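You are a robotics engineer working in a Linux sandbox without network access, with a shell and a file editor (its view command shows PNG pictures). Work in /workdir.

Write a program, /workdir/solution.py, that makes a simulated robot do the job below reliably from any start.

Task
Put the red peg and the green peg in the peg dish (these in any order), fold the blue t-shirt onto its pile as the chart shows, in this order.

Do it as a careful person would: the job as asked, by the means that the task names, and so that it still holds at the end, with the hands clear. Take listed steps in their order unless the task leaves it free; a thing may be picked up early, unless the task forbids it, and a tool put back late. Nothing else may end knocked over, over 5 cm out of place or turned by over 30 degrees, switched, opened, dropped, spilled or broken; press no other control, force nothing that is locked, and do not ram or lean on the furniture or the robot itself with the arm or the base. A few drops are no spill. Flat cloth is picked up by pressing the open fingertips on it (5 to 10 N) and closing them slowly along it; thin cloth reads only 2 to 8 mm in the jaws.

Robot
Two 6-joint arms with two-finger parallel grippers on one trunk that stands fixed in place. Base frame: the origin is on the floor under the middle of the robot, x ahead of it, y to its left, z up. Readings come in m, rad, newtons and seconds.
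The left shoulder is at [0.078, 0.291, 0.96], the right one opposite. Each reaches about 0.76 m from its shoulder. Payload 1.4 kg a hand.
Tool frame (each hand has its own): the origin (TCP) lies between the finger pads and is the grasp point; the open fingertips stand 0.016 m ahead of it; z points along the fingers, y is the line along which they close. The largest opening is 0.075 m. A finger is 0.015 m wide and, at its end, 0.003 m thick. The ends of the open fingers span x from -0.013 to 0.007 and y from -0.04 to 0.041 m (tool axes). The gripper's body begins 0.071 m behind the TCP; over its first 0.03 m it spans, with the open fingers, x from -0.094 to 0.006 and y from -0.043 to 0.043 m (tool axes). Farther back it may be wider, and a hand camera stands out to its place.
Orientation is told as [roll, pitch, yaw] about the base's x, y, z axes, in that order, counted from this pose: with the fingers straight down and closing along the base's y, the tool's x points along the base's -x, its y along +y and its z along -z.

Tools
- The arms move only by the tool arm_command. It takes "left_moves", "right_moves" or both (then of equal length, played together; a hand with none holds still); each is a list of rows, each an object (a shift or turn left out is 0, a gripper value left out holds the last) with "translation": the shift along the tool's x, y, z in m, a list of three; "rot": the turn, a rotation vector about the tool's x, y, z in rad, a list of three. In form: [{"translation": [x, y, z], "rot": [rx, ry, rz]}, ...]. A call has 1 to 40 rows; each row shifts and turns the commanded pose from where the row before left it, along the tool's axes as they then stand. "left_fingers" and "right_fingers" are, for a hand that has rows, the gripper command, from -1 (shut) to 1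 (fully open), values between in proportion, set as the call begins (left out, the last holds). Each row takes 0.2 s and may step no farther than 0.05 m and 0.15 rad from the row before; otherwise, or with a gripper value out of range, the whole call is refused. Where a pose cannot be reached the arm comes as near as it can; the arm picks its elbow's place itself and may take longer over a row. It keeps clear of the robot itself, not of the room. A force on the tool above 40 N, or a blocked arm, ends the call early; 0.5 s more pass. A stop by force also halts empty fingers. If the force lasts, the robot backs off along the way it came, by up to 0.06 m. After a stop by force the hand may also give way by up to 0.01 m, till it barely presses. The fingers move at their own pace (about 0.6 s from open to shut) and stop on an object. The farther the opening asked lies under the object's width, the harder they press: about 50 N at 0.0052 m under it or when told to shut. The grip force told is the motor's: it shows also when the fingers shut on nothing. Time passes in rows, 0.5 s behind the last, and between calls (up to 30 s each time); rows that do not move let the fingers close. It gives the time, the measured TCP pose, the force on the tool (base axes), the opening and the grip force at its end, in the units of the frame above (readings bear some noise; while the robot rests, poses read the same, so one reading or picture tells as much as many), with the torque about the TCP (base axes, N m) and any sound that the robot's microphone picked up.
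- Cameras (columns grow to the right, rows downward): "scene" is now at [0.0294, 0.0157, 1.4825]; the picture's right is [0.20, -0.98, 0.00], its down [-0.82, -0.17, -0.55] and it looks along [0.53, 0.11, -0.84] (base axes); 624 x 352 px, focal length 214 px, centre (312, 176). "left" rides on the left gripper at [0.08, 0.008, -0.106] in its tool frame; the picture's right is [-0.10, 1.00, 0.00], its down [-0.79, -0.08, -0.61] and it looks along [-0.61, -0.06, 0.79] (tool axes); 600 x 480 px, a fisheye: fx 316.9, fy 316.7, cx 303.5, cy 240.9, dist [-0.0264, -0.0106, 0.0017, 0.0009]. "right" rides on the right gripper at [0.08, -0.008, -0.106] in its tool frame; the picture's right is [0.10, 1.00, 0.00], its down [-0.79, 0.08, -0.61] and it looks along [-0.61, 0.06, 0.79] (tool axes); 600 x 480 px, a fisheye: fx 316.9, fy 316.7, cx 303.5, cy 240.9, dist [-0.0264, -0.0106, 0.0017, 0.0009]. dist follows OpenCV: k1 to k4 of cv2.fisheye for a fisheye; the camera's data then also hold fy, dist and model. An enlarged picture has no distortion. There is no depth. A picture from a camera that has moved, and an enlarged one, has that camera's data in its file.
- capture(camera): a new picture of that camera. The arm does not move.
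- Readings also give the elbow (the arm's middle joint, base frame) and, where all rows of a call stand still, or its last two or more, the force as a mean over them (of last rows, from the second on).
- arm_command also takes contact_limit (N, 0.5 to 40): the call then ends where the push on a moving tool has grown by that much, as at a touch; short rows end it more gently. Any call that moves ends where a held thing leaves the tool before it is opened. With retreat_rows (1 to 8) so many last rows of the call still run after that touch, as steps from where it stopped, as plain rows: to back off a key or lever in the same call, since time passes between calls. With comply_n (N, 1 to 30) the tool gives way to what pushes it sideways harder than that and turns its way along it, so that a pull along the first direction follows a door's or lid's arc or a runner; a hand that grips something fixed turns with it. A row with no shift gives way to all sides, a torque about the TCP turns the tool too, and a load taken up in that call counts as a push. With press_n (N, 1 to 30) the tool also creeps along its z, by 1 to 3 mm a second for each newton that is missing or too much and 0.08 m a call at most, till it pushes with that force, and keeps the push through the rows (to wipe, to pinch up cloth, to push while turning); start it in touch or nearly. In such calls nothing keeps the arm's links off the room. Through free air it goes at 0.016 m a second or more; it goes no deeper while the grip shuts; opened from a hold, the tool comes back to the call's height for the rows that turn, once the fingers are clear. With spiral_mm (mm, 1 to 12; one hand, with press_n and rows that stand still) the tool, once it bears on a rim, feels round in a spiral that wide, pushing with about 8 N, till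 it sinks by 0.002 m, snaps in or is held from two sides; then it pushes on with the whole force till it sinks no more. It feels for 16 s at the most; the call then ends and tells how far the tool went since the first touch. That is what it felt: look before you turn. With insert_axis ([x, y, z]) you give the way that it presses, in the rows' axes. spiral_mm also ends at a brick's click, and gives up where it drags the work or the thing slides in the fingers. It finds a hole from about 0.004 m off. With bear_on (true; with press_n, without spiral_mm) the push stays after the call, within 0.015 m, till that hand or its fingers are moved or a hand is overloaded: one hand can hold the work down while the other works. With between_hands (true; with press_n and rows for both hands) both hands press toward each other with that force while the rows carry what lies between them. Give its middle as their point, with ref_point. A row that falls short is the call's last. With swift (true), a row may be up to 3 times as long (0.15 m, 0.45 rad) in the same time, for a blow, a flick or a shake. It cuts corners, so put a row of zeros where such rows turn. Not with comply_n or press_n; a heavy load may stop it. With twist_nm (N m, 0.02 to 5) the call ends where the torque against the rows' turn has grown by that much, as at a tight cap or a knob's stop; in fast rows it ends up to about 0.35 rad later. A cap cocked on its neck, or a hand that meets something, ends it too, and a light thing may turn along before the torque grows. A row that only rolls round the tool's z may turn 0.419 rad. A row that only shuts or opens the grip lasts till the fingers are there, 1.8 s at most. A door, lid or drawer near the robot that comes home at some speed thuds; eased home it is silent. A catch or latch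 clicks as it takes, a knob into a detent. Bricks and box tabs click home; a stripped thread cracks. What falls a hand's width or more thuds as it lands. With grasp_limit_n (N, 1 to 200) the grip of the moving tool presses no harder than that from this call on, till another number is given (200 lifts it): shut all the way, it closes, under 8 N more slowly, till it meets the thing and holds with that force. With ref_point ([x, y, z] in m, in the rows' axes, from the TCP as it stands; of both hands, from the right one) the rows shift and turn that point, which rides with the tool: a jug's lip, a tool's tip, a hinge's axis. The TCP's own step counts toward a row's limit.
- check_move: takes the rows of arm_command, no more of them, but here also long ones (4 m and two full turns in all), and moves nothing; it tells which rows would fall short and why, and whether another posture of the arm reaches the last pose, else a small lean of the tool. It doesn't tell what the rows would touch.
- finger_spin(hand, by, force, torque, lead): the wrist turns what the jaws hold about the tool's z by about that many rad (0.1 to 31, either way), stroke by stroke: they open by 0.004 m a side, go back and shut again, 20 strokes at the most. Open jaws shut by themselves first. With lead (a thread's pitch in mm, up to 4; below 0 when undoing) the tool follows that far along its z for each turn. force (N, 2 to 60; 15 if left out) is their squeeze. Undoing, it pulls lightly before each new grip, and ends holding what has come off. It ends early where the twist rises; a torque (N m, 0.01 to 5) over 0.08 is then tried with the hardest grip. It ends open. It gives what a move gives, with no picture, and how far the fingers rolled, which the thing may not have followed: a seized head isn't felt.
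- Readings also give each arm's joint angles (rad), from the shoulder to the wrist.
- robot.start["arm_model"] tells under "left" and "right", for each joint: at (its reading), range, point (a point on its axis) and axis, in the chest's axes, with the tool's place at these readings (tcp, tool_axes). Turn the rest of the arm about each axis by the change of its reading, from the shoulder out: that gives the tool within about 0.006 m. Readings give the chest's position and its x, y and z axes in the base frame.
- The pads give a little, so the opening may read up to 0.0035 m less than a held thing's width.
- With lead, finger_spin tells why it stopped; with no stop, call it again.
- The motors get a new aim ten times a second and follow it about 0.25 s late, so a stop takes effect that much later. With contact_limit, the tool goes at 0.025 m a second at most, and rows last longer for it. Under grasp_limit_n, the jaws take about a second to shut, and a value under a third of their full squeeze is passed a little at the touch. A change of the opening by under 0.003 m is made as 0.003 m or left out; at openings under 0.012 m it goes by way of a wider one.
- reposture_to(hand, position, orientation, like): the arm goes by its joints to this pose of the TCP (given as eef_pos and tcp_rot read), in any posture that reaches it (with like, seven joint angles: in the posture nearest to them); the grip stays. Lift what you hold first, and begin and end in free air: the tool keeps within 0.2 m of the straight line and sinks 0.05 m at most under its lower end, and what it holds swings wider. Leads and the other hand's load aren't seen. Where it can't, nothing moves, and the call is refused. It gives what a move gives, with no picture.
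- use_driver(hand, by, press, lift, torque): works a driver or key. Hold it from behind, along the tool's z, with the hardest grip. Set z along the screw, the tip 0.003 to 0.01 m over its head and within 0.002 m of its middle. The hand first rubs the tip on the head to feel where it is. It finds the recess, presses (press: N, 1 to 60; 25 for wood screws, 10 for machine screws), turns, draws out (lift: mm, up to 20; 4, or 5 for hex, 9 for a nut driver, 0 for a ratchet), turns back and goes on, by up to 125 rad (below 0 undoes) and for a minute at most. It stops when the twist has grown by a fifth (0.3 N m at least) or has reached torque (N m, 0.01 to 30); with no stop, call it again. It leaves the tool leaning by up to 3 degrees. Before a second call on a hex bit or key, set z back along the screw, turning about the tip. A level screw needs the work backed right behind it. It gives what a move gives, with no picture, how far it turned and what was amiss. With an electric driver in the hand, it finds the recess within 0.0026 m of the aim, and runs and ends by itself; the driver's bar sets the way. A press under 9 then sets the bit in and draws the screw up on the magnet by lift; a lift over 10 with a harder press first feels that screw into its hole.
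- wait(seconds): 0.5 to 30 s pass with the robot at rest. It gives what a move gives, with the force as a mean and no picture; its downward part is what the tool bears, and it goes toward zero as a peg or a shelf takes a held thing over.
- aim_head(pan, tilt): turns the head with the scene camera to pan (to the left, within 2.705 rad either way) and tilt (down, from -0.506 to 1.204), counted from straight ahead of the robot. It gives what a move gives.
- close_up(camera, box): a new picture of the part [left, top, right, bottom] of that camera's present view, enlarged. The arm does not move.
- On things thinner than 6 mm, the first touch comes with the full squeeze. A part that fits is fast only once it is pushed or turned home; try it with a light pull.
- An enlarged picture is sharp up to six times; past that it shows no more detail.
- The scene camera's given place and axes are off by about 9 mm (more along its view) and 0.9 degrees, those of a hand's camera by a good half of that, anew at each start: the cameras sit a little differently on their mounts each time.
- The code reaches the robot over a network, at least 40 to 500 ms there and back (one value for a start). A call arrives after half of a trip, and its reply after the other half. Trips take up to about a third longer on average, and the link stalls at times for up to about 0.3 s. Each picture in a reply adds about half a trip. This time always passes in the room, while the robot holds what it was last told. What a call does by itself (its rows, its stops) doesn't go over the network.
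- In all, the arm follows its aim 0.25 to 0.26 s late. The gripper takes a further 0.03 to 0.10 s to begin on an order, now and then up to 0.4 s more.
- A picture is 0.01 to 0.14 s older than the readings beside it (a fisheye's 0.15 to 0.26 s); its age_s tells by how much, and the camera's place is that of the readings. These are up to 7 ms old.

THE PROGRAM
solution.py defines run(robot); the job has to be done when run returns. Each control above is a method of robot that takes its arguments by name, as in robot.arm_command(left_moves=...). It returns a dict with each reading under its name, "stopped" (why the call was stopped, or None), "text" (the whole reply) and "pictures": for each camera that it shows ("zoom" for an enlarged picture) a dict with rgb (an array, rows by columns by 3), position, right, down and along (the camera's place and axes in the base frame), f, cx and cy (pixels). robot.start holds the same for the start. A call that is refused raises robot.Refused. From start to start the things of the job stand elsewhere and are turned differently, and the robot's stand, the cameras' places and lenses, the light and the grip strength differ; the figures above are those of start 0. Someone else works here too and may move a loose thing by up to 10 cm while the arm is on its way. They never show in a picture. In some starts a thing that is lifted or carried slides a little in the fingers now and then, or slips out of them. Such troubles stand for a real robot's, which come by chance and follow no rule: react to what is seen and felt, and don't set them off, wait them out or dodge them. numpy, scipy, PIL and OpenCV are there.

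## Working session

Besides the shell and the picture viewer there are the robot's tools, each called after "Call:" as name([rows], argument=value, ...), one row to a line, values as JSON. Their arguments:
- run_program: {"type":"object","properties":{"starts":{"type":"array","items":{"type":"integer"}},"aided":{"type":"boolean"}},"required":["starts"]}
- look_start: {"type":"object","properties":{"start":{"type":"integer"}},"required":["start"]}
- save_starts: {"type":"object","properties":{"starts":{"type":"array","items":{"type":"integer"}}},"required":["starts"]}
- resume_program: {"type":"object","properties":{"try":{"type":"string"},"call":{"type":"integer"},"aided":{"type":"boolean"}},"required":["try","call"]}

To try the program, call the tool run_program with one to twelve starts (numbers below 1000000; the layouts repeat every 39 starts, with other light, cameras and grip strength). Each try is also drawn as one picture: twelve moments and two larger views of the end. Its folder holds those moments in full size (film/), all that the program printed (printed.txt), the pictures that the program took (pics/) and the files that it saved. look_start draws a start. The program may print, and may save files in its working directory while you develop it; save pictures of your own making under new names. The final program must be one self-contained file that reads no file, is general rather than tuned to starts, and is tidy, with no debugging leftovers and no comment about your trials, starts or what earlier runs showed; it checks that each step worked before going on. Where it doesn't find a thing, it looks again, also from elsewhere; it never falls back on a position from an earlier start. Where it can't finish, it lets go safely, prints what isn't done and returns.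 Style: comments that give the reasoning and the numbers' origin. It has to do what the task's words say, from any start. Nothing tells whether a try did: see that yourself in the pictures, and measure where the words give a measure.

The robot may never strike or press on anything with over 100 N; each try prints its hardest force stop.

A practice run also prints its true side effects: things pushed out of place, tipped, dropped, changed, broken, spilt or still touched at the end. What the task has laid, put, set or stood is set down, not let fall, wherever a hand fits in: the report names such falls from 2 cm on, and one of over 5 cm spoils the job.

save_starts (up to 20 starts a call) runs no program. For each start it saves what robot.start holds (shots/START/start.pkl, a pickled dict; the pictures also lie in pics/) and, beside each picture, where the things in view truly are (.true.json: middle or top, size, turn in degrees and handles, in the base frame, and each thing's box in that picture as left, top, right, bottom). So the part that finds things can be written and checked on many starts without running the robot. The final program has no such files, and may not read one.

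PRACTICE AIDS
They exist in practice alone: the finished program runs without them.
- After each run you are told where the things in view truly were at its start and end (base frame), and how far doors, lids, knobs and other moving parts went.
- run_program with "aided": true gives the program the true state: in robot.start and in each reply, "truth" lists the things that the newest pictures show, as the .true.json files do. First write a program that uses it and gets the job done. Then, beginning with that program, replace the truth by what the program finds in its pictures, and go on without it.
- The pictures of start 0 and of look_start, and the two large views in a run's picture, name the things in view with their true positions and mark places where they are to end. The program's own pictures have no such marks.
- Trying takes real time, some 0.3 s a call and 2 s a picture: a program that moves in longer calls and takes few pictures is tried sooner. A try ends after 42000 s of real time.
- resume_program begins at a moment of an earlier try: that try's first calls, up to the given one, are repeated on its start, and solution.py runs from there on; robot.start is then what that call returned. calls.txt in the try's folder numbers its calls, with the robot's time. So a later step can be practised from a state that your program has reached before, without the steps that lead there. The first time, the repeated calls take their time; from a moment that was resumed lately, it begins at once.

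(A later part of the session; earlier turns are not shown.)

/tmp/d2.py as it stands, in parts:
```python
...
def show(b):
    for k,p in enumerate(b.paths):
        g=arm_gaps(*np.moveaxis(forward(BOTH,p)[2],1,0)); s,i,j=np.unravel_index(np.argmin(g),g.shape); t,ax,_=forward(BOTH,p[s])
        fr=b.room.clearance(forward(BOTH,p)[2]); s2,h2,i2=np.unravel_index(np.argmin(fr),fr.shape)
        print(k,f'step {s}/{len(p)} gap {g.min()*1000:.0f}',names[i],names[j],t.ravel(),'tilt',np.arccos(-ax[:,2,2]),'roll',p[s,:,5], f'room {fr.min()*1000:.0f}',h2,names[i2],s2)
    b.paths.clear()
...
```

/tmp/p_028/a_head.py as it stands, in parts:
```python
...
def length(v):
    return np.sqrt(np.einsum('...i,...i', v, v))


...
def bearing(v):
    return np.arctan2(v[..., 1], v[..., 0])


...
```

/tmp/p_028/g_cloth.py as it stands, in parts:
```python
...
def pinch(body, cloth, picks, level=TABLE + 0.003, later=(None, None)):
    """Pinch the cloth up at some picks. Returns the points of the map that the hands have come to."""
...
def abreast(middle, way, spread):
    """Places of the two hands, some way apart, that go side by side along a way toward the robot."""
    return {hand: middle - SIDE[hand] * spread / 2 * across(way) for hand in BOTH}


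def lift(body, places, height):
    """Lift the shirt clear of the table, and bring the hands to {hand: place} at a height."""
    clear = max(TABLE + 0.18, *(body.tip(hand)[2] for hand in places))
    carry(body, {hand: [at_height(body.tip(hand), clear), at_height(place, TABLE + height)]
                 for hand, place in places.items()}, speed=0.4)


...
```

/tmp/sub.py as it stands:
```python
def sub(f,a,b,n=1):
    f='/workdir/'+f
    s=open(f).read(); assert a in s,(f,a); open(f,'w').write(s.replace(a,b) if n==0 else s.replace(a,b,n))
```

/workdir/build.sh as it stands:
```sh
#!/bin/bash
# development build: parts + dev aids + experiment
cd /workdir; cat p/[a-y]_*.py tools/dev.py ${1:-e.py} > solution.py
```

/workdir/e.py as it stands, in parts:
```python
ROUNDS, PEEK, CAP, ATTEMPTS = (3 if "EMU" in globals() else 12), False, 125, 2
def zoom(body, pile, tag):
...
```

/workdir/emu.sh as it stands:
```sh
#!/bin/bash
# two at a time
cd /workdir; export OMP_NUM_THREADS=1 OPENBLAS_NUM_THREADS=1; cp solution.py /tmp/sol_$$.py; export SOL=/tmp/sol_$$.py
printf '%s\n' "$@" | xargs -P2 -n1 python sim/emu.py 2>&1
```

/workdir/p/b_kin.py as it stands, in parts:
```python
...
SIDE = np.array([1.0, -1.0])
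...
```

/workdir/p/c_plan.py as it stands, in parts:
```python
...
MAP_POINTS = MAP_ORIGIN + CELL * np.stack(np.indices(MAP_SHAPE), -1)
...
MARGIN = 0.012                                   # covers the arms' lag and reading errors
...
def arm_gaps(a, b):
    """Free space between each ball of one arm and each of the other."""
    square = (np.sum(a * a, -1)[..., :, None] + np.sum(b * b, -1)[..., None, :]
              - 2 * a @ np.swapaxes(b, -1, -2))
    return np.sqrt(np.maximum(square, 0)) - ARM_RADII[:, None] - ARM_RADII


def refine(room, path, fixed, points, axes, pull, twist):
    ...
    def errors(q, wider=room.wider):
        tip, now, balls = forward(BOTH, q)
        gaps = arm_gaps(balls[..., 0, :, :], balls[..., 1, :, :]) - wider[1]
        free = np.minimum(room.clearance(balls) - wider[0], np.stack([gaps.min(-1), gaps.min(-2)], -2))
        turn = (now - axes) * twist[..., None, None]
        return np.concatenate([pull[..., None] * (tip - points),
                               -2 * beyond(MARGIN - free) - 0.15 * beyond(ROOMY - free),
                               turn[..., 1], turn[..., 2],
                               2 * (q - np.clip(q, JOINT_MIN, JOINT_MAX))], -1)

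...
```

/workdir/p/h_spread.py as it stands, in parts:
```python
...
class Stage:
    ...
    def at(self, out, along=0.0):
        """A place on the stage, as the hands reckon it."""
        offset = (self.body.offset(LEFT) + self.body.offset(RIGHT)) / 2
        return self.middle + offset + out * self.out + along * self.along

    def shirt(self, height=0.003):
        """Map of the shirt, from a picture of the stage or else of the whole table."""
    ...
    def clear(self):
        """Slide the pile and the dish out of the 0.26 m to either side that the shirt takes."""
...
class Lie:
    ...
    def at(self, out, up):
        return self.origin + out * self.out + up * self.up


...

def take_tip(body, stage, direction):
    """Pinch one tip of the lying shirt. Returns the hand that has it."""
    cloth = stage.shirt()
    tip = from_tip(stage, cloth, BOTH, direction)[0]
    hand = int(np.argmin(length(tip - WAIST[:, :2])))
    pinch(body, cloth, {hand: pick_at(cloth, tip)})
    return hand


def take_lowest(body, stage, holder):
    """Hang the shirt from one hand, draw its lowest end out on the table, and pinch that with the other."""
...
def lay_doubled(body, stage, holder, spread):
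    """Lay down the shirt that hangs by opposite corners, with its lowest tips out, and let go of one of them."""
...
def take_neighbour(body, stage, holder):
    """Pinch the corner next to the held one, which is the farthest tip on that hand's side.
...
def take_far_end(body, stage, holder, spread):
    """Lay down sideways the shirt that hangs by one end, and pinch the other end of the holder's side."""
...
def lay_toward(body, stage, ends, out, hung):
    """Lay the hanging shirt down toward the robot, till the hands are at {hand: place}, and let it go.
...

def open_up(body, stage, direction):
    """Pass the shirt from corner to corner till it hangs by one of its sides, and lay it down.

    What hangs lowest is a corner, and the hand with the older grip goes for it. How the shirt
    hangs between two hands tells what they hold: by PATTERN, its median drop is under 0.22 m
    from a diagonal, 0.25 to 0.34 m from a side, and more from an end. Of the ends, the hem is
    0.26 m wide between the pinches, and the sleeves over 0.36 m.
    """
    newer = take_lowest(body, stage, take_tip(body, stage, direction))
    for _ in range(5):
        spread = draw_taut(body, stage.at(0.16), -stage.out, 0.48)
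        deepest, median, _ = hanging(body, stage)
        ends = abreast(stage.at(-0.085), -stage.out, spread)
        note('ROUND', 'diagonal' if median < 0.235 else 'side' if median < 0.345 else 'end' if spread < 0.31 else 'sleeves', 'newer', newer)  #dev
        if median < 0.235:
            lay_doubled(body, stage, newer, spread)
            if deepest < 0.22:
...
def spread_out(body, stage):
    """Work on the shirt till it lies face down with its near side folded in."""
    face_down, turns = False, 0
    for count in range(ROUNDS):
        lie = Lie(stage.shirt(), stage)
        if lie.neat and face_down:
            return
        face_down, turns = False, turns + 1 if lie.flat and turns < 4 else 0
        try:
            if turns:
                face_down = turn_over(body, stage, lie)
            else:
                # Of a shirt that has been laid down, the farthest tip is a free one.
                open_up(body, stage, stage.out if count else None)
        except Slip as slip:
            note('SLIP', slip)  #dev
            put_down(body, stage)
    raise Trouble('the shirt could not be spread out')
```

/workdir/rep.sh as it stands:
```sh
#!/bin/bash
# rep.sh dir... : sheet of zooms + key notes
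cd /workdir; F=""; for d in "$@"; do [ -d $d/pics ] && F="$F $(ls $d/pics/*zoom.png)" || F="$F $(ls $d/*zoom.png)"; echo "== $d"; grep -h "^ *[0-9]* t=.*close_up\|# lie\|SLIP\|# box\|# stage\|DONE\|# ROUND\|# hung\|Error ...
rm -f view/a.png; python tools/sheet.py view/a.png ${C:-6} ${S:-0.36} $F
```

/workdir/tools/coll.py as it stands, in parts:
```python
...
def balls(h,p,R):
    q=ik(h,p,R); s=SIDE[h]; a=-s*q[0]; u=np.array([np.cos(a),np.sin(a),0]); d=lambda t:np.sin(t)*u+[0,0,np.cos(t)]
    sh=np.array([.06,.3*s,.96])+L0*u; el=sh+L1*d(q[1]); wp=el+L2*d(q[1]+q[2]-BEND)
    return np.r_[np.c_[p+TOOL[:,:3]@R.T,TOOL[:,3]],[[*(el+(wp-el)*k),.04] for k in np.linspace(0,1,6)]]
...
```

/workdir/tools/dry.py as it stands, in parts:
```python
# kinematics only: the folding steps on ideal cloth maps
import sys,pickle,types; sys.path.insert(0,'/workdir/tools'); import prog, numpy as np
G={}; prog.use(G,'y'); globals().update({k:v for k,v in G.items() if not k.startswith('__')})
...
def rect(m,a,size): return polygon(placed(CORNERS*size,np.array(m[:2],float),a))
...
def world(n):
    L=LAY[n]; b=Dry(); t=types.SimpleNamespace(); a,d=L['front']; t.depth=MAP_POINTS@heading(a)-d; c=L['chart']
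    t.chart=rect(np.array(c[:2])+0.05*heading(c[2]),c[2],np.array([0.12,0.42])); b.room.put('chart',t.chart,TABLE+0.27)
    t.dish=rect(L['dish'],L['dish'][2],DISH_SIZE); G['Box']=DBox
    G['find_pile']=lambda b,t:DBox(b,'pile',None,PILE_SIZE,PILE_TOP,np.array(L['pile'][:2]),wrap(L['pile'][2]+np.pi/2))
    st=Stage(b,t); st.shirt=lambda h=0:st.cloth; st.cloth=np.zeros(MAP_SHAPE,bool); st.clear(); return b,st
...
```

```bash
cd /workdir; PYTHONPATH=/tmp python - <<'EOF'
from sub import sub
sub('p/c_plan.py',"gaps = arm_gaps(balls[..., 0, :, :], balls[..., 1, :, :]) - wider[1]","gaps = arm_gaps(balls[..., 0, :, :], balls[..., 1, :, :]) - wider[1] - MARGIN / 2     # both arms stray")
EOF
./build.sh; cat > /tmp/d3.py <<'EOF'
import sys; sys.path.insert(0,'/workdir/tools'); sys.path.insert(0,'/tmp'); from d2 import *
rng=np.random.default_rng(int(sys.argv[2]))
def rep(tag,b):
    print(tag,[round(1000*a[1]) for a in LOG if 'fault' in a[0]]); LOG.clear(); show(b)
for holder in (0,1):
    b,st=world(int(sys.argv[1])); b.refusal=''; G['hanging']=lambda *a:(0.3,0.3,True); s=SIDE[holder]
    blob=lambda p,r=0.08:(length(MAP_POINTS-p)<r)
    c=blob(st.at(0.05,0.1*s)); pinch(b,c,{holder:(st.at(0.05,0.1*s),rng.uniform(0,3),np.pi/2)}); b.paths.clear(); LOG.clear()
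    st.cloth=blob(st.at(rng.uniform(-0.03,0.07),-s*rng.uniform(-0.06,0.1))); o=take_lowest(b,st,holder); rep('lowest',b)
    lift(b,abreast(st.at(0.16),-st.out,0.42),0.48); lay_doubled(b,st,o,0.42); rep('doubled',b)
    st.cloth=blob(st.at(0.05,-s*rng.uniform(-0.05,0.1))); st.view=types.SimpleNamespace(light=0,on_level=lambda *a,**k:[0]); o=take_neighbour(b,st,o); rep('neigh',b)
    lift(b,abreast(st.at(0.16),-st.out,0.265),0.48); b.paths.clear()
    st.cloth=rect(st.at(0.04,0),bearing(st.out)+0.15*SIDE[o],np.array([0.3,0.4])); o=take_far_end(b,st,o,0.265); rep('far end',b)
    lift(b,abreast(st.at(0.16),-st.out,0.36),0.48); lay_toward(b,st,abreast(st.at(-0.085),-st.out,0.36),st.out,0.26); rep('side',b)
EOF
python /tmp/d3.py 19 0
```

```text
lowest [2, 1, 0, 1]
0 step 8/9 gap 170 cam elb [ 0.4  -0.19  1.25  0.16 -0.47  1.02] tilt [1.31 0.2 ] roll [0.86 0.01] room 31 0 fbase 0
1 step 1/17 gap 168 cam elb [ 0.4  -0.19  1.24  0.16 -0.47  1.02] tilt [1.24 0.2 ] roll [1.06 0.01] room 48 0 tip 16
2 step 13/14 gap 83 f4 wm1 [ 0.4   0.25  0.81  0.37 -0.    0.81] tilt [0.03 0.  ] roll [ 0.24 -0.54] room 48 0 tip 0
3 step 1/4 gap 78 bodyfront- wm2 [ 0.4   0.25  0.81  0.37 -0.    0.77] tilt [0.03 0.01] roll [ 0.24 -0.53] room 31 1 fbase 3
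doubled [1, 1, 1, 1, 0]
0 step 1/9 gap 79 bodyfront- wm2 [ 0.4   0.25  0.84  0.37 -0.    0.79] tilt [0.06 0.02] roll [ 0.24 -0.54] room 31 1 fbase 0
1 step 16/17 gap 232 f4 wm1 [ 0.28  0.27  0.82  0.28 -0.15  0.82] tilt [0.27 0.23] roll [ 0.27 -0.72] room 61 0 cam 16
2 step 4/5 gap 118 wm1 wing- [ 0.31  0.17  0.77  0.28 -0.15  0.82] tilt [0.53 0.52] roll [ 0.93 -1.  ] room 35 0 cam 4
3 step 0/3 gap 118 wm1 wing- [ 0.31  0.17  0.77  0.28 -0.15  0.82] tilt [0.53 0.52] roll [ 0.93 -1.  ] room 35 0 cam 0
4 step 0/14 gap 120 wm1 wing- [ 0.31  0.17  0.82  0.28 -0.15  0.82] tilt [0.53 0.52] roll [ 0.93 -1.  ] room 36 0 cam 0
neigh [0, 1]
0 step 13/14 gap 121 cam wing- [ 0.48  0.03  0.81  0.28 -0.15  0.82] tilt [0.15 0.52] roll [ 0.55 -1.  ] room 59 1 bodyfront+ 0
1 step 0/4 gap 121 cam wing- [ 0.48  0.03  0.81  0.28 -0.15  0.82] tilt [0.15 0.52] roll [ 0.55 -1.  ] room 35 0 fbase 3
far end [1, 2, 0, 0, 0, 1]
0 step 17/21 gap 42 f2 wm1 [ 0.53  0.08  0.95  0.28 -0.    0.94] tilt [0.4  0.16] roll [ 0.07 -0.14] room 63 1 fbase 20
1 step 1/3 gap 50 cam wm2 [0.5  0.21 0.81 0.33 0.03 0.77] tilt [0.   0.08] roll [ 0.15 -0.51] room 63 1 fbase 0
2 step 0/14 gap 62 f2 wm1 [0.5  0.21 0.81 0.33 0.03 0.82] tilt [0.   0.09] roll [ 0.15 -0.51] room 65 0 tip 0
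3 step 13/14 gap 205 wing- wing- [ 0.5   0.21  0.81  0.53 -0.17  0.81] tilt [0. 0.] roll [ 0.15 -1.14] room 65 0 tip 0
4 step 0/4 gap 205 wing- wing- [ 0.5   0.21  0.81  0.53 -0.17  0.81] tilt [0. 0.] roll [ 0.15 -1.14] room 31 1 fbase 3
side [1, 1, 2, 2, 1]
0 step 0/9 gap 206 wing- wm2 [ 0.5   0.21  0.81  0.53 -0.17  0.74] tilt [0. 0.] roll [ 0.15 -1.14] room 31 1 fbase 0
1 step 6/9 gap 238 bodyfront- wing+ [ 0.61  0.18  1.17  0.61 -0.18  1.17] tilt [1.03 0.92] roll [ 0.23 -1.21] room 108 1 tip 8
2 step 23/25 gap 185 wm1 wm1 [ 0.31  0.18  0.78  0.31 -0.18  0.78] tilt [0.12 0.01] roll [ 0.43 -0.86] room 14 0 cam 24
3 step 0/3 gap 185 wm1 wm1 [ 0.3   0.18  0.76  0.3  -0.18  0.76] tilt [0.08 0.03] roll [ 0.45 -0.83] room 14 0 cam 0
4 step 0/14 gap 186 wm1 wm1 [ 0.3   0.18  0.81  0.3  -0.18  0.81] tilt [0.06 0.02] roll [ 0.44 -0.83] room 20 0 cam 0
lowest [1, 1, 0, 1]
0 step 8/9 gap 226 elb bodyfront+ [0.16 0.47 1.02 0.4  0.19 1.25] tilt [0.2  1.36] roll [ 0.01 -0.01] room 31 1 fbase 0
1 step 2/17 gap 224 elb bodyfront+ [0.16 0.47 1.02 0.4  0.19 1.23] tilt [0.2 1.3] roll [0.01 0.09] room 46 1 tip 16
2 step 13/14 gap 97 wing- wing+ [ 0.45  0.09  0.81  0.4  -0.25  0.81] tilt [0.   0.04] roll [-0.79 -0.63] room 46 1 tip 0
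3 step 0/4 gap 97 wing- wing+ [ 0.45  0.09  0.81  0.4  -0.25  0.81] tilt [0.   0.04] roll [-0.79 -0.63] room 31 0 fbase 3
doubled [1, 1, 1, 0, 0]
0 step 2/9 gap 103 wing- wing+ [ 0.45  0.09  0.83  0.4  -0.25  0.87] tilt [0.02 0.09] roll [-0.8  -0.64] room 31 0 fbase 0
1 step 16/17 gap 149 wing- wing+ [ 0.28  0.15  0.82  0.28 -0.27  0.82] tilt [0.25 0.23] roll [-0.5 -0.7] room 81 1 cam 16
2 step 4/5 gap 91 bodyback+ wm1 [ 0.28  0.15  0.82  0.31 -0.17  0.77] tilt [0.53 0.48] roll [-0.78 -0.23] room 45 1 fbase 4
3 step 2/3 gap 90 bodyback+ wm1 [ 0.28  0.15  0.82  0.31 -0.17  0.82] tilt [0.53 0.48] roll [-0.78 -0.23] room 45 1 fbase 0
4 step 0/14 gap 90 bodyback+ wm1 [ 0.28  0.15  0.82  0.31 -0.17  0.82] tilt [0.53 0.48] roll [-0.78 -0.23] room 62 0 cam 0
neigh [0, 0]
0 step 13/14 gap 64 wing+ bodyfront+ [0.28 0.15 0.82 0.49 0.06 0.81] tilt [0.53 0.37] roll [-0.78  0.47] room 62 0 cam 0
1 step 0/4 gap 64 wing+ bodyfront+ [0.28 0.15 0.82 0.49 0.06 0.81] tilt [0.53 0.37] roll [-0.78  0.47] room 38 1 fbase 3
far end [2, 2, 0, 0, 0, 1]
0 step 19/21 gap 44 wm2 cam [ 0.31 -0.02  0.83  0.51 -0.17  0.85] tilt [0.09 0.25] roll [-0.45  0.15] room 64 0 fbase 20
1 step 0/3 gap 48 wm2 cam [ 0.33 -0.03  0.77  0.5  -0.21  0.81] tilt [0.12 0.18] roll [-0.55  0.18] room 64 0 fbase 0
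2 step 0/14 gap 69 wm1 f3 [ 0.33 -0.03  0.82  0.5  -0.21  0.81] tilt [0.13 0.18] roll [-0.55  0.18] room 91 1 tip 0
3 step 13/14 gap 204 wing+ wing+ [ 0.53  0.16  0.81  0.5  -0.21  0.81] tilt [0.   0.18] roll [-1.13  0.18] room 91 1 tip 0
4 step 1/4 gap 204 wm2 wing+ [ 0.53  0.16  0.77  0.5  -0.21  0.81] tilt [0.01 0.18] roll [-1.13  0.18] room 31 0 fbase 3
side [1, 1, 1, 1, 0]
0 step 0/9 gap 204 wm1 wing+ [ 0.53  0.16  0.74  0.5  -0.21  0.81] tilt [0.   0.18] roll [-1.13  0.18] room 31 0 fbase 0
1 step 6/9 gap 232 wing- bodyfront+ [ 0.61  0.18  1.17  0.61 -0.18  1.17] tilt [0.92 1.03] roll [-1.21  0.31] room 107 1 tip 8
2 step 24/25 gap 104 f4 f4 [ 0.3   0.18  0.76  0.3  -0.18  0.76] tilt [0.6  0.58] roll [-0.94  0.33] room 26 1 fbase 24
3 step 2/3 gap 103 f4 f4 [ 0.3   0.18  0.81  0.3  -0.18  0.81] tilt [0.6  0.58] roll [-0.93  0.33] room 26 1 fbase 0
4 step 0/14 gap 103 f4 f4 [ 0.3   0.18  0.81  0.3  -0.18  0.81] tilt [0.6  0.58] roll [-0.93  0.33] room 76 1 fbase 0
```

```bash
cd /workdir; PYTHONPATH=/tmp python - <<'EOF'
from sub import sub
sub('p/h_spread.py','''def take_tip(body, stage, direction):
    """Pinch one tip of the lying shirt. Returns the hand that has it."""
    cloth = stage.shirt()
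''','''def take_tip(body, stage, cloth, direction):
    """Pinch one tip of the lying shirt. Returns the hand that has it."""
''')
sub('p/h_spread.py','def open_up(body, stage, direction):','def open_up(body, stage, cloth, direction):')
sub('p/h_spread.py','take_tip(body, stage, direction))','take_tip(body, stage, cloth, direction))')
sub('p/h_spread.py','open_up(body, stage, stage.out if count else None)','open_up(body, stage, lie.cloth, stage.out if count else None)')
sub('e.py','(3 if "EMU" in globals() else 12), False, 125, 2','(3 if "EMU" in globals() else 9), False, 115, 2')
sub('e.py','CAP=150','CAP=175')
EOF
./build.sh; time TB=400 EMU="dict(kc=30,Lb=.009,yld=4)" ./emu.sh 24 13 | tail; W=3000 ./rep.sh /tmp/emu/24 /tmp/emu/13
```

```text
Not done: the shirt onto its pile, since the shirt is not in sight.
24 t=139 awake 31 calls 96 real 34 [(16.6, 'peg let go -1 mm up'), (36.5, 'peg let go 1 mm up')] pegs [23, 17]  0 arm_command left_moves=12 swift=True
      l p=[0.163 0.475 1.04 ] F=[0.0, -0.0, -1.6] w=0.0155
   # lag mm [3. 6. 1.] mrad [ -7. -11.  10.  14.  -7.  10.]
 94 t=None cpu 0.0 real 0 close_up camera=scene box=[304, 121, 429, 225]
   # pile [ 0.546 -0.236] -28.8958 misfit 0.0089
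   # ALL DONE ['the shirt onto its pile']
   # TRUE [('folded', [0.523, -0.218], -119), ('peg di', [0.53, 0.53], -90)]

== /tmp/emu/24
 34| 35| 36|stage [0.41 0.  ] -0.0 cost 0.065|drag goal [ 0.554 -0.408] -17.3248 cost 0.1628 -> 0.034| 43|drag goal [ 0.558 -0.398] -13.0276 cost 0.0429 -> 0.0337| 44|lie: misfit 0.0159 area 0.0343 flat False hem 0 turn 19.767 straight 0.052 folds [-0.077  0.001] neat False| 52|hung 0.278 median 0.102 low quarter 0.0 sun 0 spread 0.365| 62|ROUND diagonal newer 1| 68|ROUND neighbour bare 0.475 tip [ 0.346 -0.148]|SLIP the cloth is out of reach| 73|    raise Trouble('the shirt is not in sight')|Trouble: the shirt is not in sight|push pile side 1 slant 0.25 way 0.1669 turn 14.3447 expect [ 0.57  -0.282] hand 1 opening 0.0257 short None| 78|push pile side 1 slant 0.25 way 0.0961 turn -16.5133 expect [ 0.479 -0.24 ] hand 1 opening 0.075 short 0.03| 82|push pile side 0 slant 0.0 way 0.0729 turn -12.5282 expect [ 0.552 -0.238] hand 1 opening 0.075 short None| 86|push pile side 1 slant 0.25 way 0.0553 turn -4.7524 expect [ 0.59  -0.182] hand 1 opening 0.075 short 0.0186| 90|push pile side 3 slant -0.125 way 0.0729 turn 0.0 expect [ 0.564 -0.238] hand 0 opening 0.0155 short None| 94|ALL DONE ['the shirt onto its pile']|

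== /tmp/emu/13
 51| 52| 53|stage [0.38 0.  ] -0.0 cost 0.0243|drag goal [ 0.43  -0.382] 0.5682 cost 0.1924 -> 0.04| 59|drag goal [ 0.434 -0.372] -0.148 cost 0.0444 -> 0.0393| 60|lie: misfit 0.0159 area 0.0338 flat False hem 0 turn -23.4913 straight 0.046 folds [0.023 0.052] neat False| 68|hung 0.19 median 0.114 low quarter 0.062 sun 0 spread 0.348| 78|ROUND diagonal newer 1| 88|lie: misfit 0.0115 area 0.0596 flat False hem 1 turn 25.2101 straight 0.222 folds [ 0.038 -0.053] neat False|SLIP the cloth is not in the fingers| 97|lie: misfit 0.0115 area 0.0597 flat False hem 1 turn 25.382 straight 0.224 folds [ 0.039 -0.054] neat False|SLIP the cloth is not in the fingers|    raise Trouble('the shirt could not be spread out')|Trouble: the shirt could not be spread out|push pile side 1 slant 0.0 way 0.22 turn 0.0 expect [ 0.425 -0.182] hand 1 opening 0.075 short None|108|ALL DONE ['the shirt onto its pile']|

real	0m35.407s
user	1m5.267s
sys	0m1.084s
```

View /workdir/view/a.png

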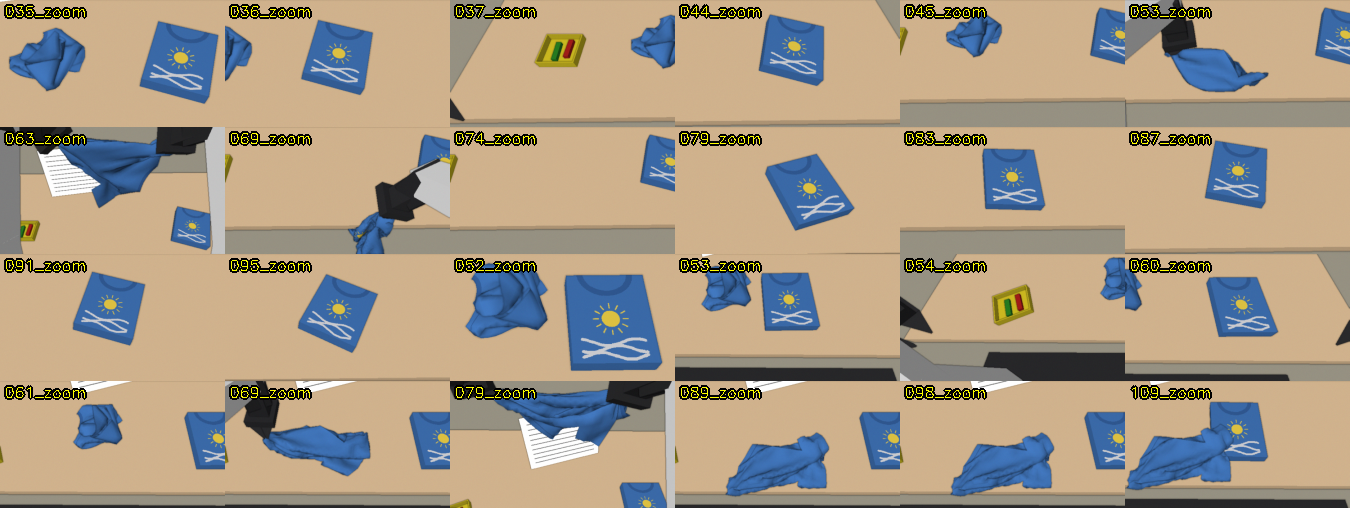

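```bash
cd /workdir; grep -n -B12 -A12 "SLIP" /tmp/emu/13/log.txt | cut -c1-220 | head -60; sed -n 1,200p sim/emu.py
```

```text
311-   # shift [ 0.014 -0.001] misfit 0.0312
312-   # hover 1 [ 0.436 -0.12 ] closing 90.0 tilt 0.0
313-   # press fault 0.001
314- 91 t=112.6 cpu 0.1 real 0 arm_command right_moves=6
315-      r p=[ 0.45  -0.119  0.757] F=[-1.1, 0.4, 2.0] w=0.04
316-   # lag mm [ 9.  9. 24.] mrad [ -5.  48.  20. -27.  13.  -8.]
317- 92 t=113.5 cpu 0.0 real 0 arm_command right_moves=1
318-      r p=[ 0.45  -0.119  0.757] F=[-2.1, -0.1, 5.0] w=0.04
319-   # lag mm [ 9.  6. 23.] mrad [  0.  46.  19. -27.  13.   0.]
320- 93 t=114.8 cpu 0.0 real 0 arm_command right_moves=3 right_fingers=-1.0
321-      r p=[ 0.45  -0.119  0.757] F=[-2.2, 0.7, 4.6] w=0.0
322-   # lag mm [ 9.  6. 23.] mrad [  0.  46.  19. -27.  13.   0.]
323:   # SLIP the cloth is not in the fingers
324- 94 t=116.1 cpu 0.0 real 0 arm_command right_moves=3 right_fingers=0.07
325-      r p=[ 0.45  -0.119  0.757] F=[0.1, -0.7, 3.0] w=0.04
326-   # lag mm [ 9.  6. 23.] mrad [  0.  46.  19. -27.  13.   0.]
327-   # lead fault 0.0006
328- 95 t=117.2 cpu 0.0 real 0 arm_command right_moves=2
329-      r p=[ 0.45  -0.12   0.805] F=[1.5, -2.2, 3.1] w=0.04
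330-   # lag mm [-3. -3. -9.] mrad [  0. -11. -20.  16.  -7.   0.]
331-   # transit fault 0.0
332- 96 t=119.3 cpu 0.0 real 0 arm_command right_moves=7 swift=True
333-      r p=[ 0.164 -0.475  1.04 ] F=[3.1, 0.3, 1.2] w=0.04
334-   # lag mm [ 4. -6.  0.] mrad [ -9. -13.  10.  16.  -7. -10.]
335- 97 t=None cpu 0.0 real 0 close_up camera=scene box=[188, 131, 435, 265]
--
342-   # lag mm [-3. -4.  6.] mrad [  7.  24. -22.  -5.   5.   6.]
343- 99 t=None cpu 0.0 real 0 capture camera=right
344-   # mount 1 [ 4.025 -1.167 -0.191]
345-   # shift [0.012 0.002] misfit 0.0252
346-   # hover 1 [ 0.436 -0.12 ] closing 90.0 tilt 0.0
347-   # press fault 0.001
348-100 t=123.9 cpu 0.1 real 0 arm_command right_moves=6
349-      r p=[ 0.448 -0.116  0.757] F=[0.7, -1.2, 8.4] w=0.04
350-   # lag mm [ 9.  9. 24.] mrad [ -5.  48.  19. -26.  13.  -4.]
351-101 t=125.2 cpu 0.0 real 0 arm_command right_moves=3 right_fingers=-1.0
352-      r p=[ 0.448 -0.116  0.757] F=[0.1, -0.2, 4.0] w=0.0
353-   # lag mm [ 9.  8. 24.] mrad [ -4.  48.  19. -26.  13.  -3.]
354:   # SLIP the cloth is not in the fingers
355-102 t=126.5 cpu 0.0 real 0 arm_command right_moves=3 right_fingers=0.07
356-      r p=[ 0.448 -0.116  0.757] F=[0.1, -0.7, 5.7] w=0.04
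357-   # lag mm [ 9.  8. 24.] mrad [ -4.  48.  19. -26.  13.  -3.]
358-   # lead fault 0.0006
359-103 t=127.6 cpu 0.0 real 0 arm_command right_moves=2
360-      r p=[ 0.448 -0.117  0.805] F=[-1.9, -1.1, -0.4] w=0.04
361-   # lag mm [-3. -3. -9.] mrad [  0. -11. -20.  17.  -7.   0.]
362-   # transit fault 0.0
363-104 t=129.7 cpu 0.0 real 0 arm_command right_moves=7 swift=True
364-      r p=[ 0.164 -0.475  1.04 ] F=[1.7, 0.2, -1.1] w=0.04
365-   # lag mm [ 4. -6.  0.] mrad [ -9. -13.  10.  16.  -7.  -9.]
366-   # Traceback (most recent call last):
# local stand-in for the robot: soft arms, pegs, cloth, simple pictures
import numpy as np, cv2, json, os, sys, pickle, time
sys.path[:0] = ['/workdir/sim', '/workdir/tools']
from draw import *
import cloth, prog
from scipy.spatial.transform import Rotation as Rot
G = {}; exec(open('/workdir/sim/frozen.py').read(), G); forward, inverse, HANDS, DOWN, BOTH, STIFF = (G[k] for k in ('forward', 'inverse', 'HANDS', 'DOWN', 'BOTH', 'STIFFNESS'))
QLO = np.array([-2.583, -1.536, 0.035, -1.536, 0.035, -2.059]); QHI = np.array([3.019, 2.059, 3.054, 1.536, 3.107, 2.059])
def Rz(a): return Rot.from_euler('z', a).as_matrix()
LAYOUTS = pickle.load(open('/workdir/sim/layouts.pkl', 'rb')) if os.path.exists('/workdir/sim/layouts.pkl') else {}
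class Emu:
    class Refused(Exception): pass
    def __init__(s, n, out=None, shirt='heap', live=True, **cp):
        s.L = L = pickle.loads(pickle.dumps(LAYOUTS[n % 39])); s.rg = rg = np.random.default_rng(n); s.out = out; s.n = 0; s.t = 0.0; s.live = live; s.awake = 0.0; s.wake = 0; s.notes = []
        s.st0 = pickle.load(open(f'/workdir/shots/{n % 39}/start.pkl', 'rb'))
        s.cmd = [(np.array(s.st0[h + '_eef_pos']), Rot.from_euler('xyz', s.st0[h + '_tcp_rot']).as_matrix() @ DOWN) for h in HANDS]
        s.qc = np.array([inverse(h, *s.cmd[h]) for h in BOTH]); s.q = s.qc.copy(); s.qf = s.qc.copy(); s.ql = s.qc.copy()
        s.off = rg.normal(size=(2, 6)) * [0.005, 0.006, 0.008, 0.025, 0.025, 0.03]; s.sag = rg.normal(size=(2, 6, 6)) * 0.003
        s.lo = -np.array([5, 11, 18, 5, 9, 7]) * 1e-3 * rg.uniform(0.6, 1.3, (2, 6)); s.hi = np.array([4, 17, 7, 14, 6, 7]) * 1e-3 * rg.uniform(0.6, 1.3, (2, 6))
        s.w = np.full(2, 0.075); s.wc = s.w.copy(); s.F = np.zeros((2, 3)); s.pull = np.zeros((2, 3)); s.hold = [None, None]; s.pan, s.tilt = s.st0['head pan, tilt']
        s.cerr = {c: (rg.normal(size=3) * (0.0055 if c == 'scene' else 0.003), Rot.from_rotvec(rg.normal(size=3) * (0.009 if c == 'scene' else 0.005)).as_matrix()) for c in ('scene', 'left', 'right')}
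        s.pegs = [[np.r_[p[:2], 0.748], Rz(p[2])] for p in L['pegs']]
        s.lasttip = np.zeros((2, 2, 2)); s.cl = Cloth(**cp); s.setboxes(); c = L['heap']
        if isinstance(shirt, str):
            X = np.load('/workdir/sim/heap.npy'); s.cl.x[:, :3] = X @ Rz(c[2]).T + [c[0], c[1], 0]
        elif isinstance(shirt, tuple): s.cl.place(np.array(shirt[:2]), shirt[2], *shirt[3:]); s.cl.settle(0.2)
        s.start = s.reply(); s.start['pictures'] = {c: s.picture(c) for c in ('scene', 'left', 'right')}; s.start['truth'] = s.truth()
    def setboxes(s):
        L = s.L; a, d = L['front']; u = np.array([np.cos(a), np.sin(a), 0]); s.table = (u * (d + 0.39) + [0, 0, 0.72], (0.78, 1.7, 0.04), a)
        s.pile = (np.r_[L['pile'][:2], 0.761], (0.189, 0.229, 0.042), L['pile'][2]); c = L['chart']; s.chart = (np.r_[np.array(c[:2]) + 0.05 * np.array([np.cos(c[2]), np.sin(c[2])]), 0.87], (0.02, 0.42, 0.26), c[2])
        s.cl.boxes([s.table, s.pile, (np.r_[L['dish'][:2], 0.755], (0.13, 0.12, 0.03), L['dish'][2]), s.chart, ((-0.1, 0, 0.885), (0.514, 0.82, 0.02), 0)])
    def true(s, q=None):
        q = s.q if q is None else q; return forward(BOTH, q + s.off + np.einsum('hij,hj->hi', s.sag, q - [0, .6, 1.6, .7, 1.57, 0]))
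    def truth(s):
        X = s.cl.x[:, :3].astype(float)
        return [dict(name='blue t-shirt', centre=X.mean(0).round(3).tolist(), top_z=round(X[:, 2].max(), 3), own_corners=[X[KEY[k]].round(3).tolist() for k in ('H1', 'H2', 'S2', 'S1')], neck=((X[KEY['N1']] + X[KEY['N2']]) / 2).round(3).tolist())] + [dict(name=n, centre=np.round(s.L[k][:2], 3).tolist(), turn_deg=round(np.degrees(s.L[k][2]))) for n, k in (('folded blue t-shirt', 'pile'), ('peg dish', 'dish'))]
    def reply(s, stopped=None):
        p, R, _ = forward(BOTH, s.q); r = dict(t=round(s.t, 1), stopped=stopped, text=stopped or '', pictures={}); s.n += 1
        for h, k in enumerate(HANDS):
            r[k + '_eef_pos'] = p[h].round(4).tolist(); r[k + '_tcp_rot'] = Rot.from_matrix(R[h] @ DOWN.T).as_euler('xyz').round(3).tolist()
            r[k + '_contact_force'] = (s.F[h] + s.rg.normal(size=3) * 1.5).round(1).tolist(); r[k + '_gripper_width'] = round(float(s.w[h]), 4)
        return r
    def inside(s, box, p, m=0.0): return np.all(abs(Rz(box[2]).T @ (p - box[0]))[:2] < np.array(box[1][:2]) / 2 + m)
    def floor(s, p): return 0.782 if s.inside(s.pile, p, -0.012) else 0.74 if s.inside(s.table, p) else 0.0
    def say(s, m):
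        if not s.notes or s.notes[-1][1] != m: s.notes.append((round(s.t, 1), m))
    def tick(s):
        dt = 0.05; s.t += dt; old = s.true(); s.ql += (s.qc - s.ql) * 0.3; s.qf = np.clip(s.qf, s.ql - s.hi, s.ql - s.lo); q = s.qf.copy(); s.F[:] = 0
        for h in BOTH:
            z = forward(h, q[h] + 1e-4 * np.vstack([np.zeros(6), np.eye(6)]))[0]; q[h] += ((z[1:] - z[0]) / 1e-4) @ s.pull[h] / STIFF * 0.5
        s.pull *= 0.8
        p, R, B = s.true(q); tip = p + 0.016 * R[..., 2]
        for h in BOTH:
            pen = s.floor(tip[h]) + 0.001 + 0.007 * abs(R[h, 2, 0]) - tip[h, 2]
            if pen > 0:
                z = forward(h, q[h] + 1e-4 * np.vstack([np.zeros(6), np.eye(6)]))[0][:, 2]; J = (z[1:] - z[0]) / 1e-4; f = pen / (J @ (J / STIFF)); q[h] += f * J / STIFF; s.F[h, 2] = f
            if B[h, 2:, 2].min() - 0.018 < 0.738: s.say('body on the table')
            for b in B[h, :3]:
                if s.inside(s.chart, b, 0.01) and b[2] < 1.0: s.say('hit the chart')
        s.q = q; p, R, B = s.true(); w0 = s.w.copy(); A = []
        s.pushed(p, R)
        for h in BOTH:
            t = p[h] + 0.016 * R[h, :, 2]
            if s.F[h, 2] > 2.5 and s.floor(t) > 0.75 and not s.hold[h] and s.w[h] > 0.06:
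                t0 = old[0][h] + 0.016 * old[1][h, :, 2]; a = Rot.from_matrix(R[h] @ old[1][h].T).as_rotvec()[2]; b = s.L['pile']
                b[0], b[1] = t[:2] + Rz(a)[:2, :2] @ (np.array(b[:2]) - t0[:2]); b[2] += a; s.setboxes()
        if G2['arm_gaps'](*G2['forward'](BOTH, s.qc)[2]).min() < 0.0: s.say('arms meet')
        for h in BOTH:
            tip = p[h] + 0.016 * R[h, :, 2]; H = s.hold[h]
            if H is None and s.wc[h] < 0.005 and s.w[h] > 0.012: H = s.hold[h] = s.grab(h, p[h], R[h])
            s.w[h] += np.clip(max(s.wc[h], H['w'] if H else 0) - s.w[h], -0.125 * dt, 0.125 * dt)
            if H and s.wc[h] > 0.005 and s.w[h] > H['w'] + 0.004:
                if 'peg' in H:
                    g = s.pegs[H['peg']]; s.say(f'peg let go {1000 * (g[0][2] - 0.748):.0f} mm up'); g[0][2] = 0.75; g[1] = Rz(np.arctan2(g[1][1, 0], g[1][0, 0]))
                s.hold[h] = H = None
            if H and 'peg' in H: s.pegs[H['peg']] = [p[h] + R[h] @ H['p'], R[h] @ H['R']]
            if H and 'ai' in H:
                f = lambda w: np.clip((H['w0'] - w) / (H['w0'] - H['w']), 0, 1); loc = lambda k: H['a'] + (H['b'] - H['a']) * [k, k, np.sqrt(max(0, 1 - (1 - k) ** 2))]
                A.append((H['ai'], H['aw'], old[0][h] + loc(f(w0[h])) @ old[1][h].T, p[h] + loc(f(s.w[h])) @ R[h].T))
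        if A: s.wake = 12
        if s.wake and s.live:
            s.awake += dt
            if A:
                ai, aw, a0, a1 = (np.concatenate([a[k] for a in A]) for k in range(4)); a0, a1 = v4(a0), v4(a1); ai = np.ascontiguousarray(ai.ravel(), 'i'); aw = v4(aw)
                for k in range(5): s.cl.step(ai, aw, a0 + (a1 - a0) * np.float32(k / 5), a0 + (a1 - a0) * np.float32((k + 1) / 5))
            else: s.cl.settle(dt)
            s.wake -= 1 if s.cl.vmax < 0.05 else 0.3; s.wake = max(s.wake, 0)
            if len(A) == 2:
                uv = [UV[a[0]].mean((0, 1)) for a in A]; d = np.linalg.norm(p[0] + 0.012 * R[0, :, 2] - p[1] - 0.012 * R[1, :, 2]); over = d - (np.linalg.norm(uv[0] - uv[1]) - 0.012)
                if over > 0: u = (p[1] - p[0]) / d; s.F[0] += u * over * 250; s.F[1] -= u * over * 250; s.pull += 0.2 * np.array([u, -u]) * over * 400
                if over > 0.05: s.say('overstretched')
        if s.out and s.wake and round(s.t * 20) % 20 == 0 and os.environ.get('FILM'): cv2.imwrite(f'{s.out}/film_{s.t:05.0f}.png', s.render(look(np.array([1.1, -0.5, 1.35]), (0.38, 0, 0.85), 480, 480, 360), 480, 360, chart=False)[..., ::-1])
    def pushed(s, p, R):
        for key, half, c2 in (('pile', np.array([0.0945, 0.1145]), 0.0064), ('dish', np.array([0.065, 0.06]), 0.003)):
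            b = s.L[key]; moved = False
            for it in range(6):
                for h in BOTH:
                    for g in (-1, 1):
                        t = p[h] + R[h] @ [0, g * s.w[h] / 2, 0.016]; Q = Rz(b[2])[:2, :2]; l = Q.T @ (t[:2] - b[:2]); pen = half + 0.004 - abs(l); k = np.argmin(pen)
                        if t[2] > 0.772 or pen.min() <= 0 or pen.min() > 0.02 or (key == 'dish' and s.w[h] < 0.05 and s.hold[h]): continue
                        n = -np.sign(l[k]) * Q[:, k]; v = t[:2] - s.lasttip[h, int(g > 0)]; r = t[:2] - b[:2]; rp = np.array([-r[1], r[0]]); M = np.eye(2) + np.outer(rp, rp) / c2
                        f = np.linalg.solve(M, v * pen[k] / (v @ n)) if it == 0 and v @ n > 0.5 * np.linalg.norm(v) + 1e-9 else n * pen[k] / (n @ M @ n)
                        if key == 'pile':
                            X = s.cl.x; on = s.inside(s.pile, X[:, :3].mean(0)) and X[:, 2].mean() > 0.78
                            if on: X[:, :2] = (X[:, :2] - b[:2]) @ Rz(rp @ f / c2)[:2, :2].T + b[:2] + f
                        else:
                            for g_ in s.pegs:
                                if np.linalg.norm(g_[0][:2] - b[:2]) < 0.06: g_[0][:2] += f
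                        b[0] += f[0]; b[1] += f[1]; b[2] += rp @ f / c2; moved = True
            if moved: s.setboxes()
        s.lasttip = np.array([[(p[h] + R[h] @ [0, g * s.w[h] / 2, 0.016])[:2] for g in (-1, 1)] for h in BOTH])
    def grab(s, h, p, R):
        for k, (c, Q) in enumerate(s.pegs):
            d = R.T @ (c - p)
            u = R.T @ Q[:, 0]; e = d + u * np.clip(-(d - [0, 0, 0.008]) @ u, -0.03, 0.03)
            if abs(e[1]) < s.w[h] / 2 - 0.004 and abs(e[0]) < 0.01 and -0.02 < e[2] < 0.02:
                d[1] = 0; return dict(peg=k, p=d, R=R.T @ Q, w=0.016)
        tip = p + 0.016 * R[:, 2]; w = s.w[h]; us = np.linspace(-0.5, 0.5, 9) * w
        if tip[2] > s.floor(tip) + 0.012: return None
        on = [u for u in us if s.cl.hits(tip + u * R[:, 1])]
        if len(on) < 3 or s.F[h, 2] < 1.5: s.say('pinch missed'); return None
        ai, aw, a, b, nl = [], [], [], [], []; span = (on[-1] - on[0]) * 0.75
        for f in (-1, -0.45, 0.45, 1):
            for dx in (-0.003, 0.003):
                o = tip + ((on[0] + on[-1]) / 2 + f * span * 0.48) * R[:, 1] + dx * R[:, 0]; hit = s.cl.hits(o); nl.append(len(hit))
                for j, (t, wt, z) in enumerate(hit):
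                    ai.append(T[t]); aw.append([*wt, 0.3]); a.append(R.T @ (np.r_[o[:2], z] - p)); b.append([dx, np.sign(f) * (j + 0.55) * s.cl.th, 0.016 - 0.003 - (1 - abs(f)) * span / 2])
        return dict(ai=np.array(ai), aw=np.array(aw), a=np.array(a), b=np.array(b), w0=w, w=min(0.0016 * np.mean(nl), 0.011))
    def arm_command(s, **kw):
        k = 3 if kw.get('swift') else 1; n = max(len(kw.get(h + '_moves', [])) for h in HANDS); assert 1 <= n <= 40; s.idle(0.2)
        for h, name in enumerate(HANDS):
            if name + '_fingers' in kw: assert -1 <= kw[name + '_fingers'] <= 1; s.wc[h] = (kw[name + '_fingers'] + 1) * 0.0375
        for i in range(n):
            q0 = s.qc.copy(); q1 = q0.copy()
            for h, name in enumerate(HANDS):
                if name + '_moves' not in kw: continue
                r = kw[name + '_moves'][i]; assert np.linalg.norm(r['translation']) <= 0.05 * k and np.linalg.norm(r['rot']) <= 0.15 * k, r
                p, R = s.cmd[h]; s.cmd[h] = (p + R @ r['translation'], R @ Rot.from_rotvec(r['rot']).as_matrix()); q1[h] = np.clip(inverse(h, *s.cmd[h]), QLO, QHI)
                e = forward(h, q1[h])
                if np.linalg.norm(e[0] - s.cmd[h][0]) > 0.002 or abs(e[1] - s.cmd[h][1]).max() > 0.02: s.say('out of reach')
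            for j in range(4): s.qc = q0 + (q1 - q0) * (j + 1) / 4; s.tick()
        s.idle(0.5)
        while n == 1 and any(abs(max(s.wc[h], s.hold[h]['w'] if s.hold[h] else 0) - s.w[h]) > 1e-4 for h in BOTH): s.tick()
        return s.reply()
    def idle(s, t):
        for _ in range(round(t * 20)): s.tick()
    def wait(s, seconds): s.idle(seconds); return s.reply()
    def aim_head(s, pan, tilt): s.pan, s.tilt = pan, tilt; s.idle(1); return s.reply()
    def reposture_to(s, hand, position, orientation, like=None):
        h = HANDS.index(hand); s.cmd[h] = (np.array(position), Rot.from_euler('xyz', orientation).as_matrix() @ DOWN); s.qc[h] = inverse(h, *s.cmd[h]); s.idle(2); return s.reply()
    def render(s, c, W, H, chart=True):
        cv = Canvas(c, W, H); L = s.L; I = np.eye(3)
        cv.box(s.table[0], s.table[1], Rz(s.table[2]), (222, 190, 150), 0.04); cv.box(s.pile[0], s.pile[1], Rz(s.pile[2]), None, 0.02, 10)
        if chart:
            R = Rz(s.chart[2]) @ Rot.from_euler('y', 0.35).as_matrix(); cv.box(s.chart[0], (0.003, 0.42, 0.275), R, (400, 400, 400))
            for k in range(9): cv.box(s.chart[0] + R @ [-0.003, 0, 0.026 * (k - 4)], (0.002, 0.36, 0.003), R, (150, 150, 150))
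        d = np.r_[L['dish'][:2], 0.742]; R = Rz(L['dish'][2]); Y = (215, 195, 35); cv.box(d, (0.13, 0.12, 0.004), R, Y)
        for g in (-1, 1): cv.box(d + R @ [0.063 * g, 0, 0.013], (0.004, 0.12, 0.03), R, Y); cv.box(d + R @ [0, 0.058 * g, 0.013], (0.13, 0.004, 0.03), R, Y)
        for (p, R), col in zip(s.pegs, [(170, 30, 25), (40, 130, 35)]): cv.box(p, (0.072, 0.017, 0.016), R, col)
        D = (42, 42, 44); cv.box(np.array([-0.1, 0, 0.885]), (0.514, 0.82, 0.02), I, D); P, RR, B = s.true()
        for h in BOTH:
            p, R = P[h], RR[h]; cv.box(p + R @ [-0.044, 0, -0.086], (0.1, 0.09, 0.03), R, D, 0.015); cv.box(p + R @ [-0.044, 0, -0.15], (0.06, 0.06, 0.1), R, D, 0.02)
            for g in (-1, 1):
                y = s.w[h] / 2; V = np.array([[x, g * (y + dy), z] for z, xs, t in ((0.016, (-0.005, 0.005), 0.003), (-0.071, (-0.06, 0.005), 0.035)) for x in xs for dy in (0, t)])
                cv.add(p + V @ R.T, np.array([[0, 1, 3], [0, 3, 2], [0, 1, 5], [0, 5, 4], [2, 3, 7], [2, 7, 6], [0, 2, 6], [0, 6, 4], [1, 3, 7], [1, 7, 5]]), np.tile(D, (8, 1)))
            for a, b, col in ((G['WAIST'][h], B[h, -5], (235, 235, 235)), (B[h, -5], B[h, -1], (235, 235, 235)), (B[h, -1], B[h, 10], D)):
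                u = (b - a) / np.linalg.norm(b - a); v = np.cross(u, [0.01, 0.02, 1]); v /= np.linalg.norm(v); cv.box((a + b) / 2, (np.linalg.norm(b - a) + 0.04, 0.07, 0.07), np.array([u, v, np.cross(u, v)]).T, col)
        cv.cloth(s.cl.x); return cv.image()
    def picture(s, cam, box=None):
        if cam == 'scene':
            a = np.array([np.cos(s.pan) * np.cos(s.tilt), np.sin(s.pan) * np.cos(s.tilt), -np.sin(s.tilt)]); r = np.array([np.sin(s.pan), -np.cos(s.pan), 0]); W, H = 624, 352
            c = dict(position=np.array([0.03, 0.0, 1.482]), along=a, right=r, down=np.cross(a, r), f=s.st0['pictures']['scene']['f'], cx=312., cy=176.); t = dict(c)
            if box is not None:
                k = min(W / (box[2] - box[0]), H / (box[3] - box[1])); c.update(f=c['f'] * k, cx=(c['cx'] - (box[0] + box[2]) / 2) * k + W / 2, cy=(c['cy'] - (box[1] + box[3]) / 2) * k + H / 2); t = dict(c)
            t['position'] = c['position'] + s.cerr[cam][0]
            for k in ('along', 'right', 'down'): t[k] = s.cerr[cam][1] @ c[k]
        else:
            h = HANDS.index(cam); c0 = s.st0['pictures'][cam]; W, H = 600, 480; c = {k: v for k, v in c0.items() if k != 'rgb'}; t = dict(c)
            p0, R0 = np.array(s.st0[cam + '_eef_pos']), Rot.from_euler('xyz', s.st0[cam + '_tcp_rot']).as_matrix() @ DOWN
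            for o, (p, R, _), e in ((c, forward(BOTH, s.q), (0, np.eye(3))), (t, s.true(), s.cerr[cam])):
                o['position'] = p[h] + R[h] @ (R0.T @ (c0['position'] - p0) + e[0])
                for k in ('along', 'right', 'down'): o[k] = R[h] @ e[1] @ R0.T @ c0[k]
        c['rgb'] = np.clip(cv2.GaussianBlur(s.render(t, W, H), (0, 0), 0.6) + s.rg.normal(size=(H, W, 3)) * 2, 0, 255).astype(np.uint8)
        if s.out: cv2.imwrite(f"{s.out}/{s.n:03d}_{cam if box is None else 'zoom'}.png", c['rgb'][..., ::-1])
        return c
    def capture(s, camera): s.idle(0.3); s.n += 1; r = dict(text='', stopped=None); r['pictures'] = {camera: s.picture(camera)}; r['truth'] = s.truth(); return r
    def close_up(s, camera, box): s.idle(0.3); s.n += 1; r = dict(text='', stopped=None); r['pictures'] = {'zoom': s.picture(camera, box)}; r['truth'] = s.truth(); return r
G2 = {}; prog.use(G2, 'c')
if __name__ == '__main__':
    src = open(os.environ.get('SOL', '/workdir/solution.py')).read()
    for n in map(int, sys.argv[1:]):
        out = os.environ.get('OUT', f'/tmp/emu/{n}'); os.system(f'rm -rf {out}; mkdir -p {out}'); os.chdir(out); t = time.time()
        e = Emu(n, out, **eval(os.environ.get('EMU', '{}'))); g = {'EMU': e}; exec(compile(src, 'solution.py', 'exec'), g); g['run'](e); e.idle(1); e.capture('scene')
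        log = open('log.txt').read() if os.path.exists('log.txt') else ''
        print(n, f't={e.t:.0f} awake {e.awake:.0f} calls {e.n} real {time.time() - t:.0f}', e.notes, 'pegs', [int(1000 * np.linalg.norm(p[0][:2] - e.L['dish'][:2])) for p in e.pegs], log[log.index('Traceback'):][-int(os.environ.get('TB', 400)):] if 'Traceback' in log else '', flush=True)
```

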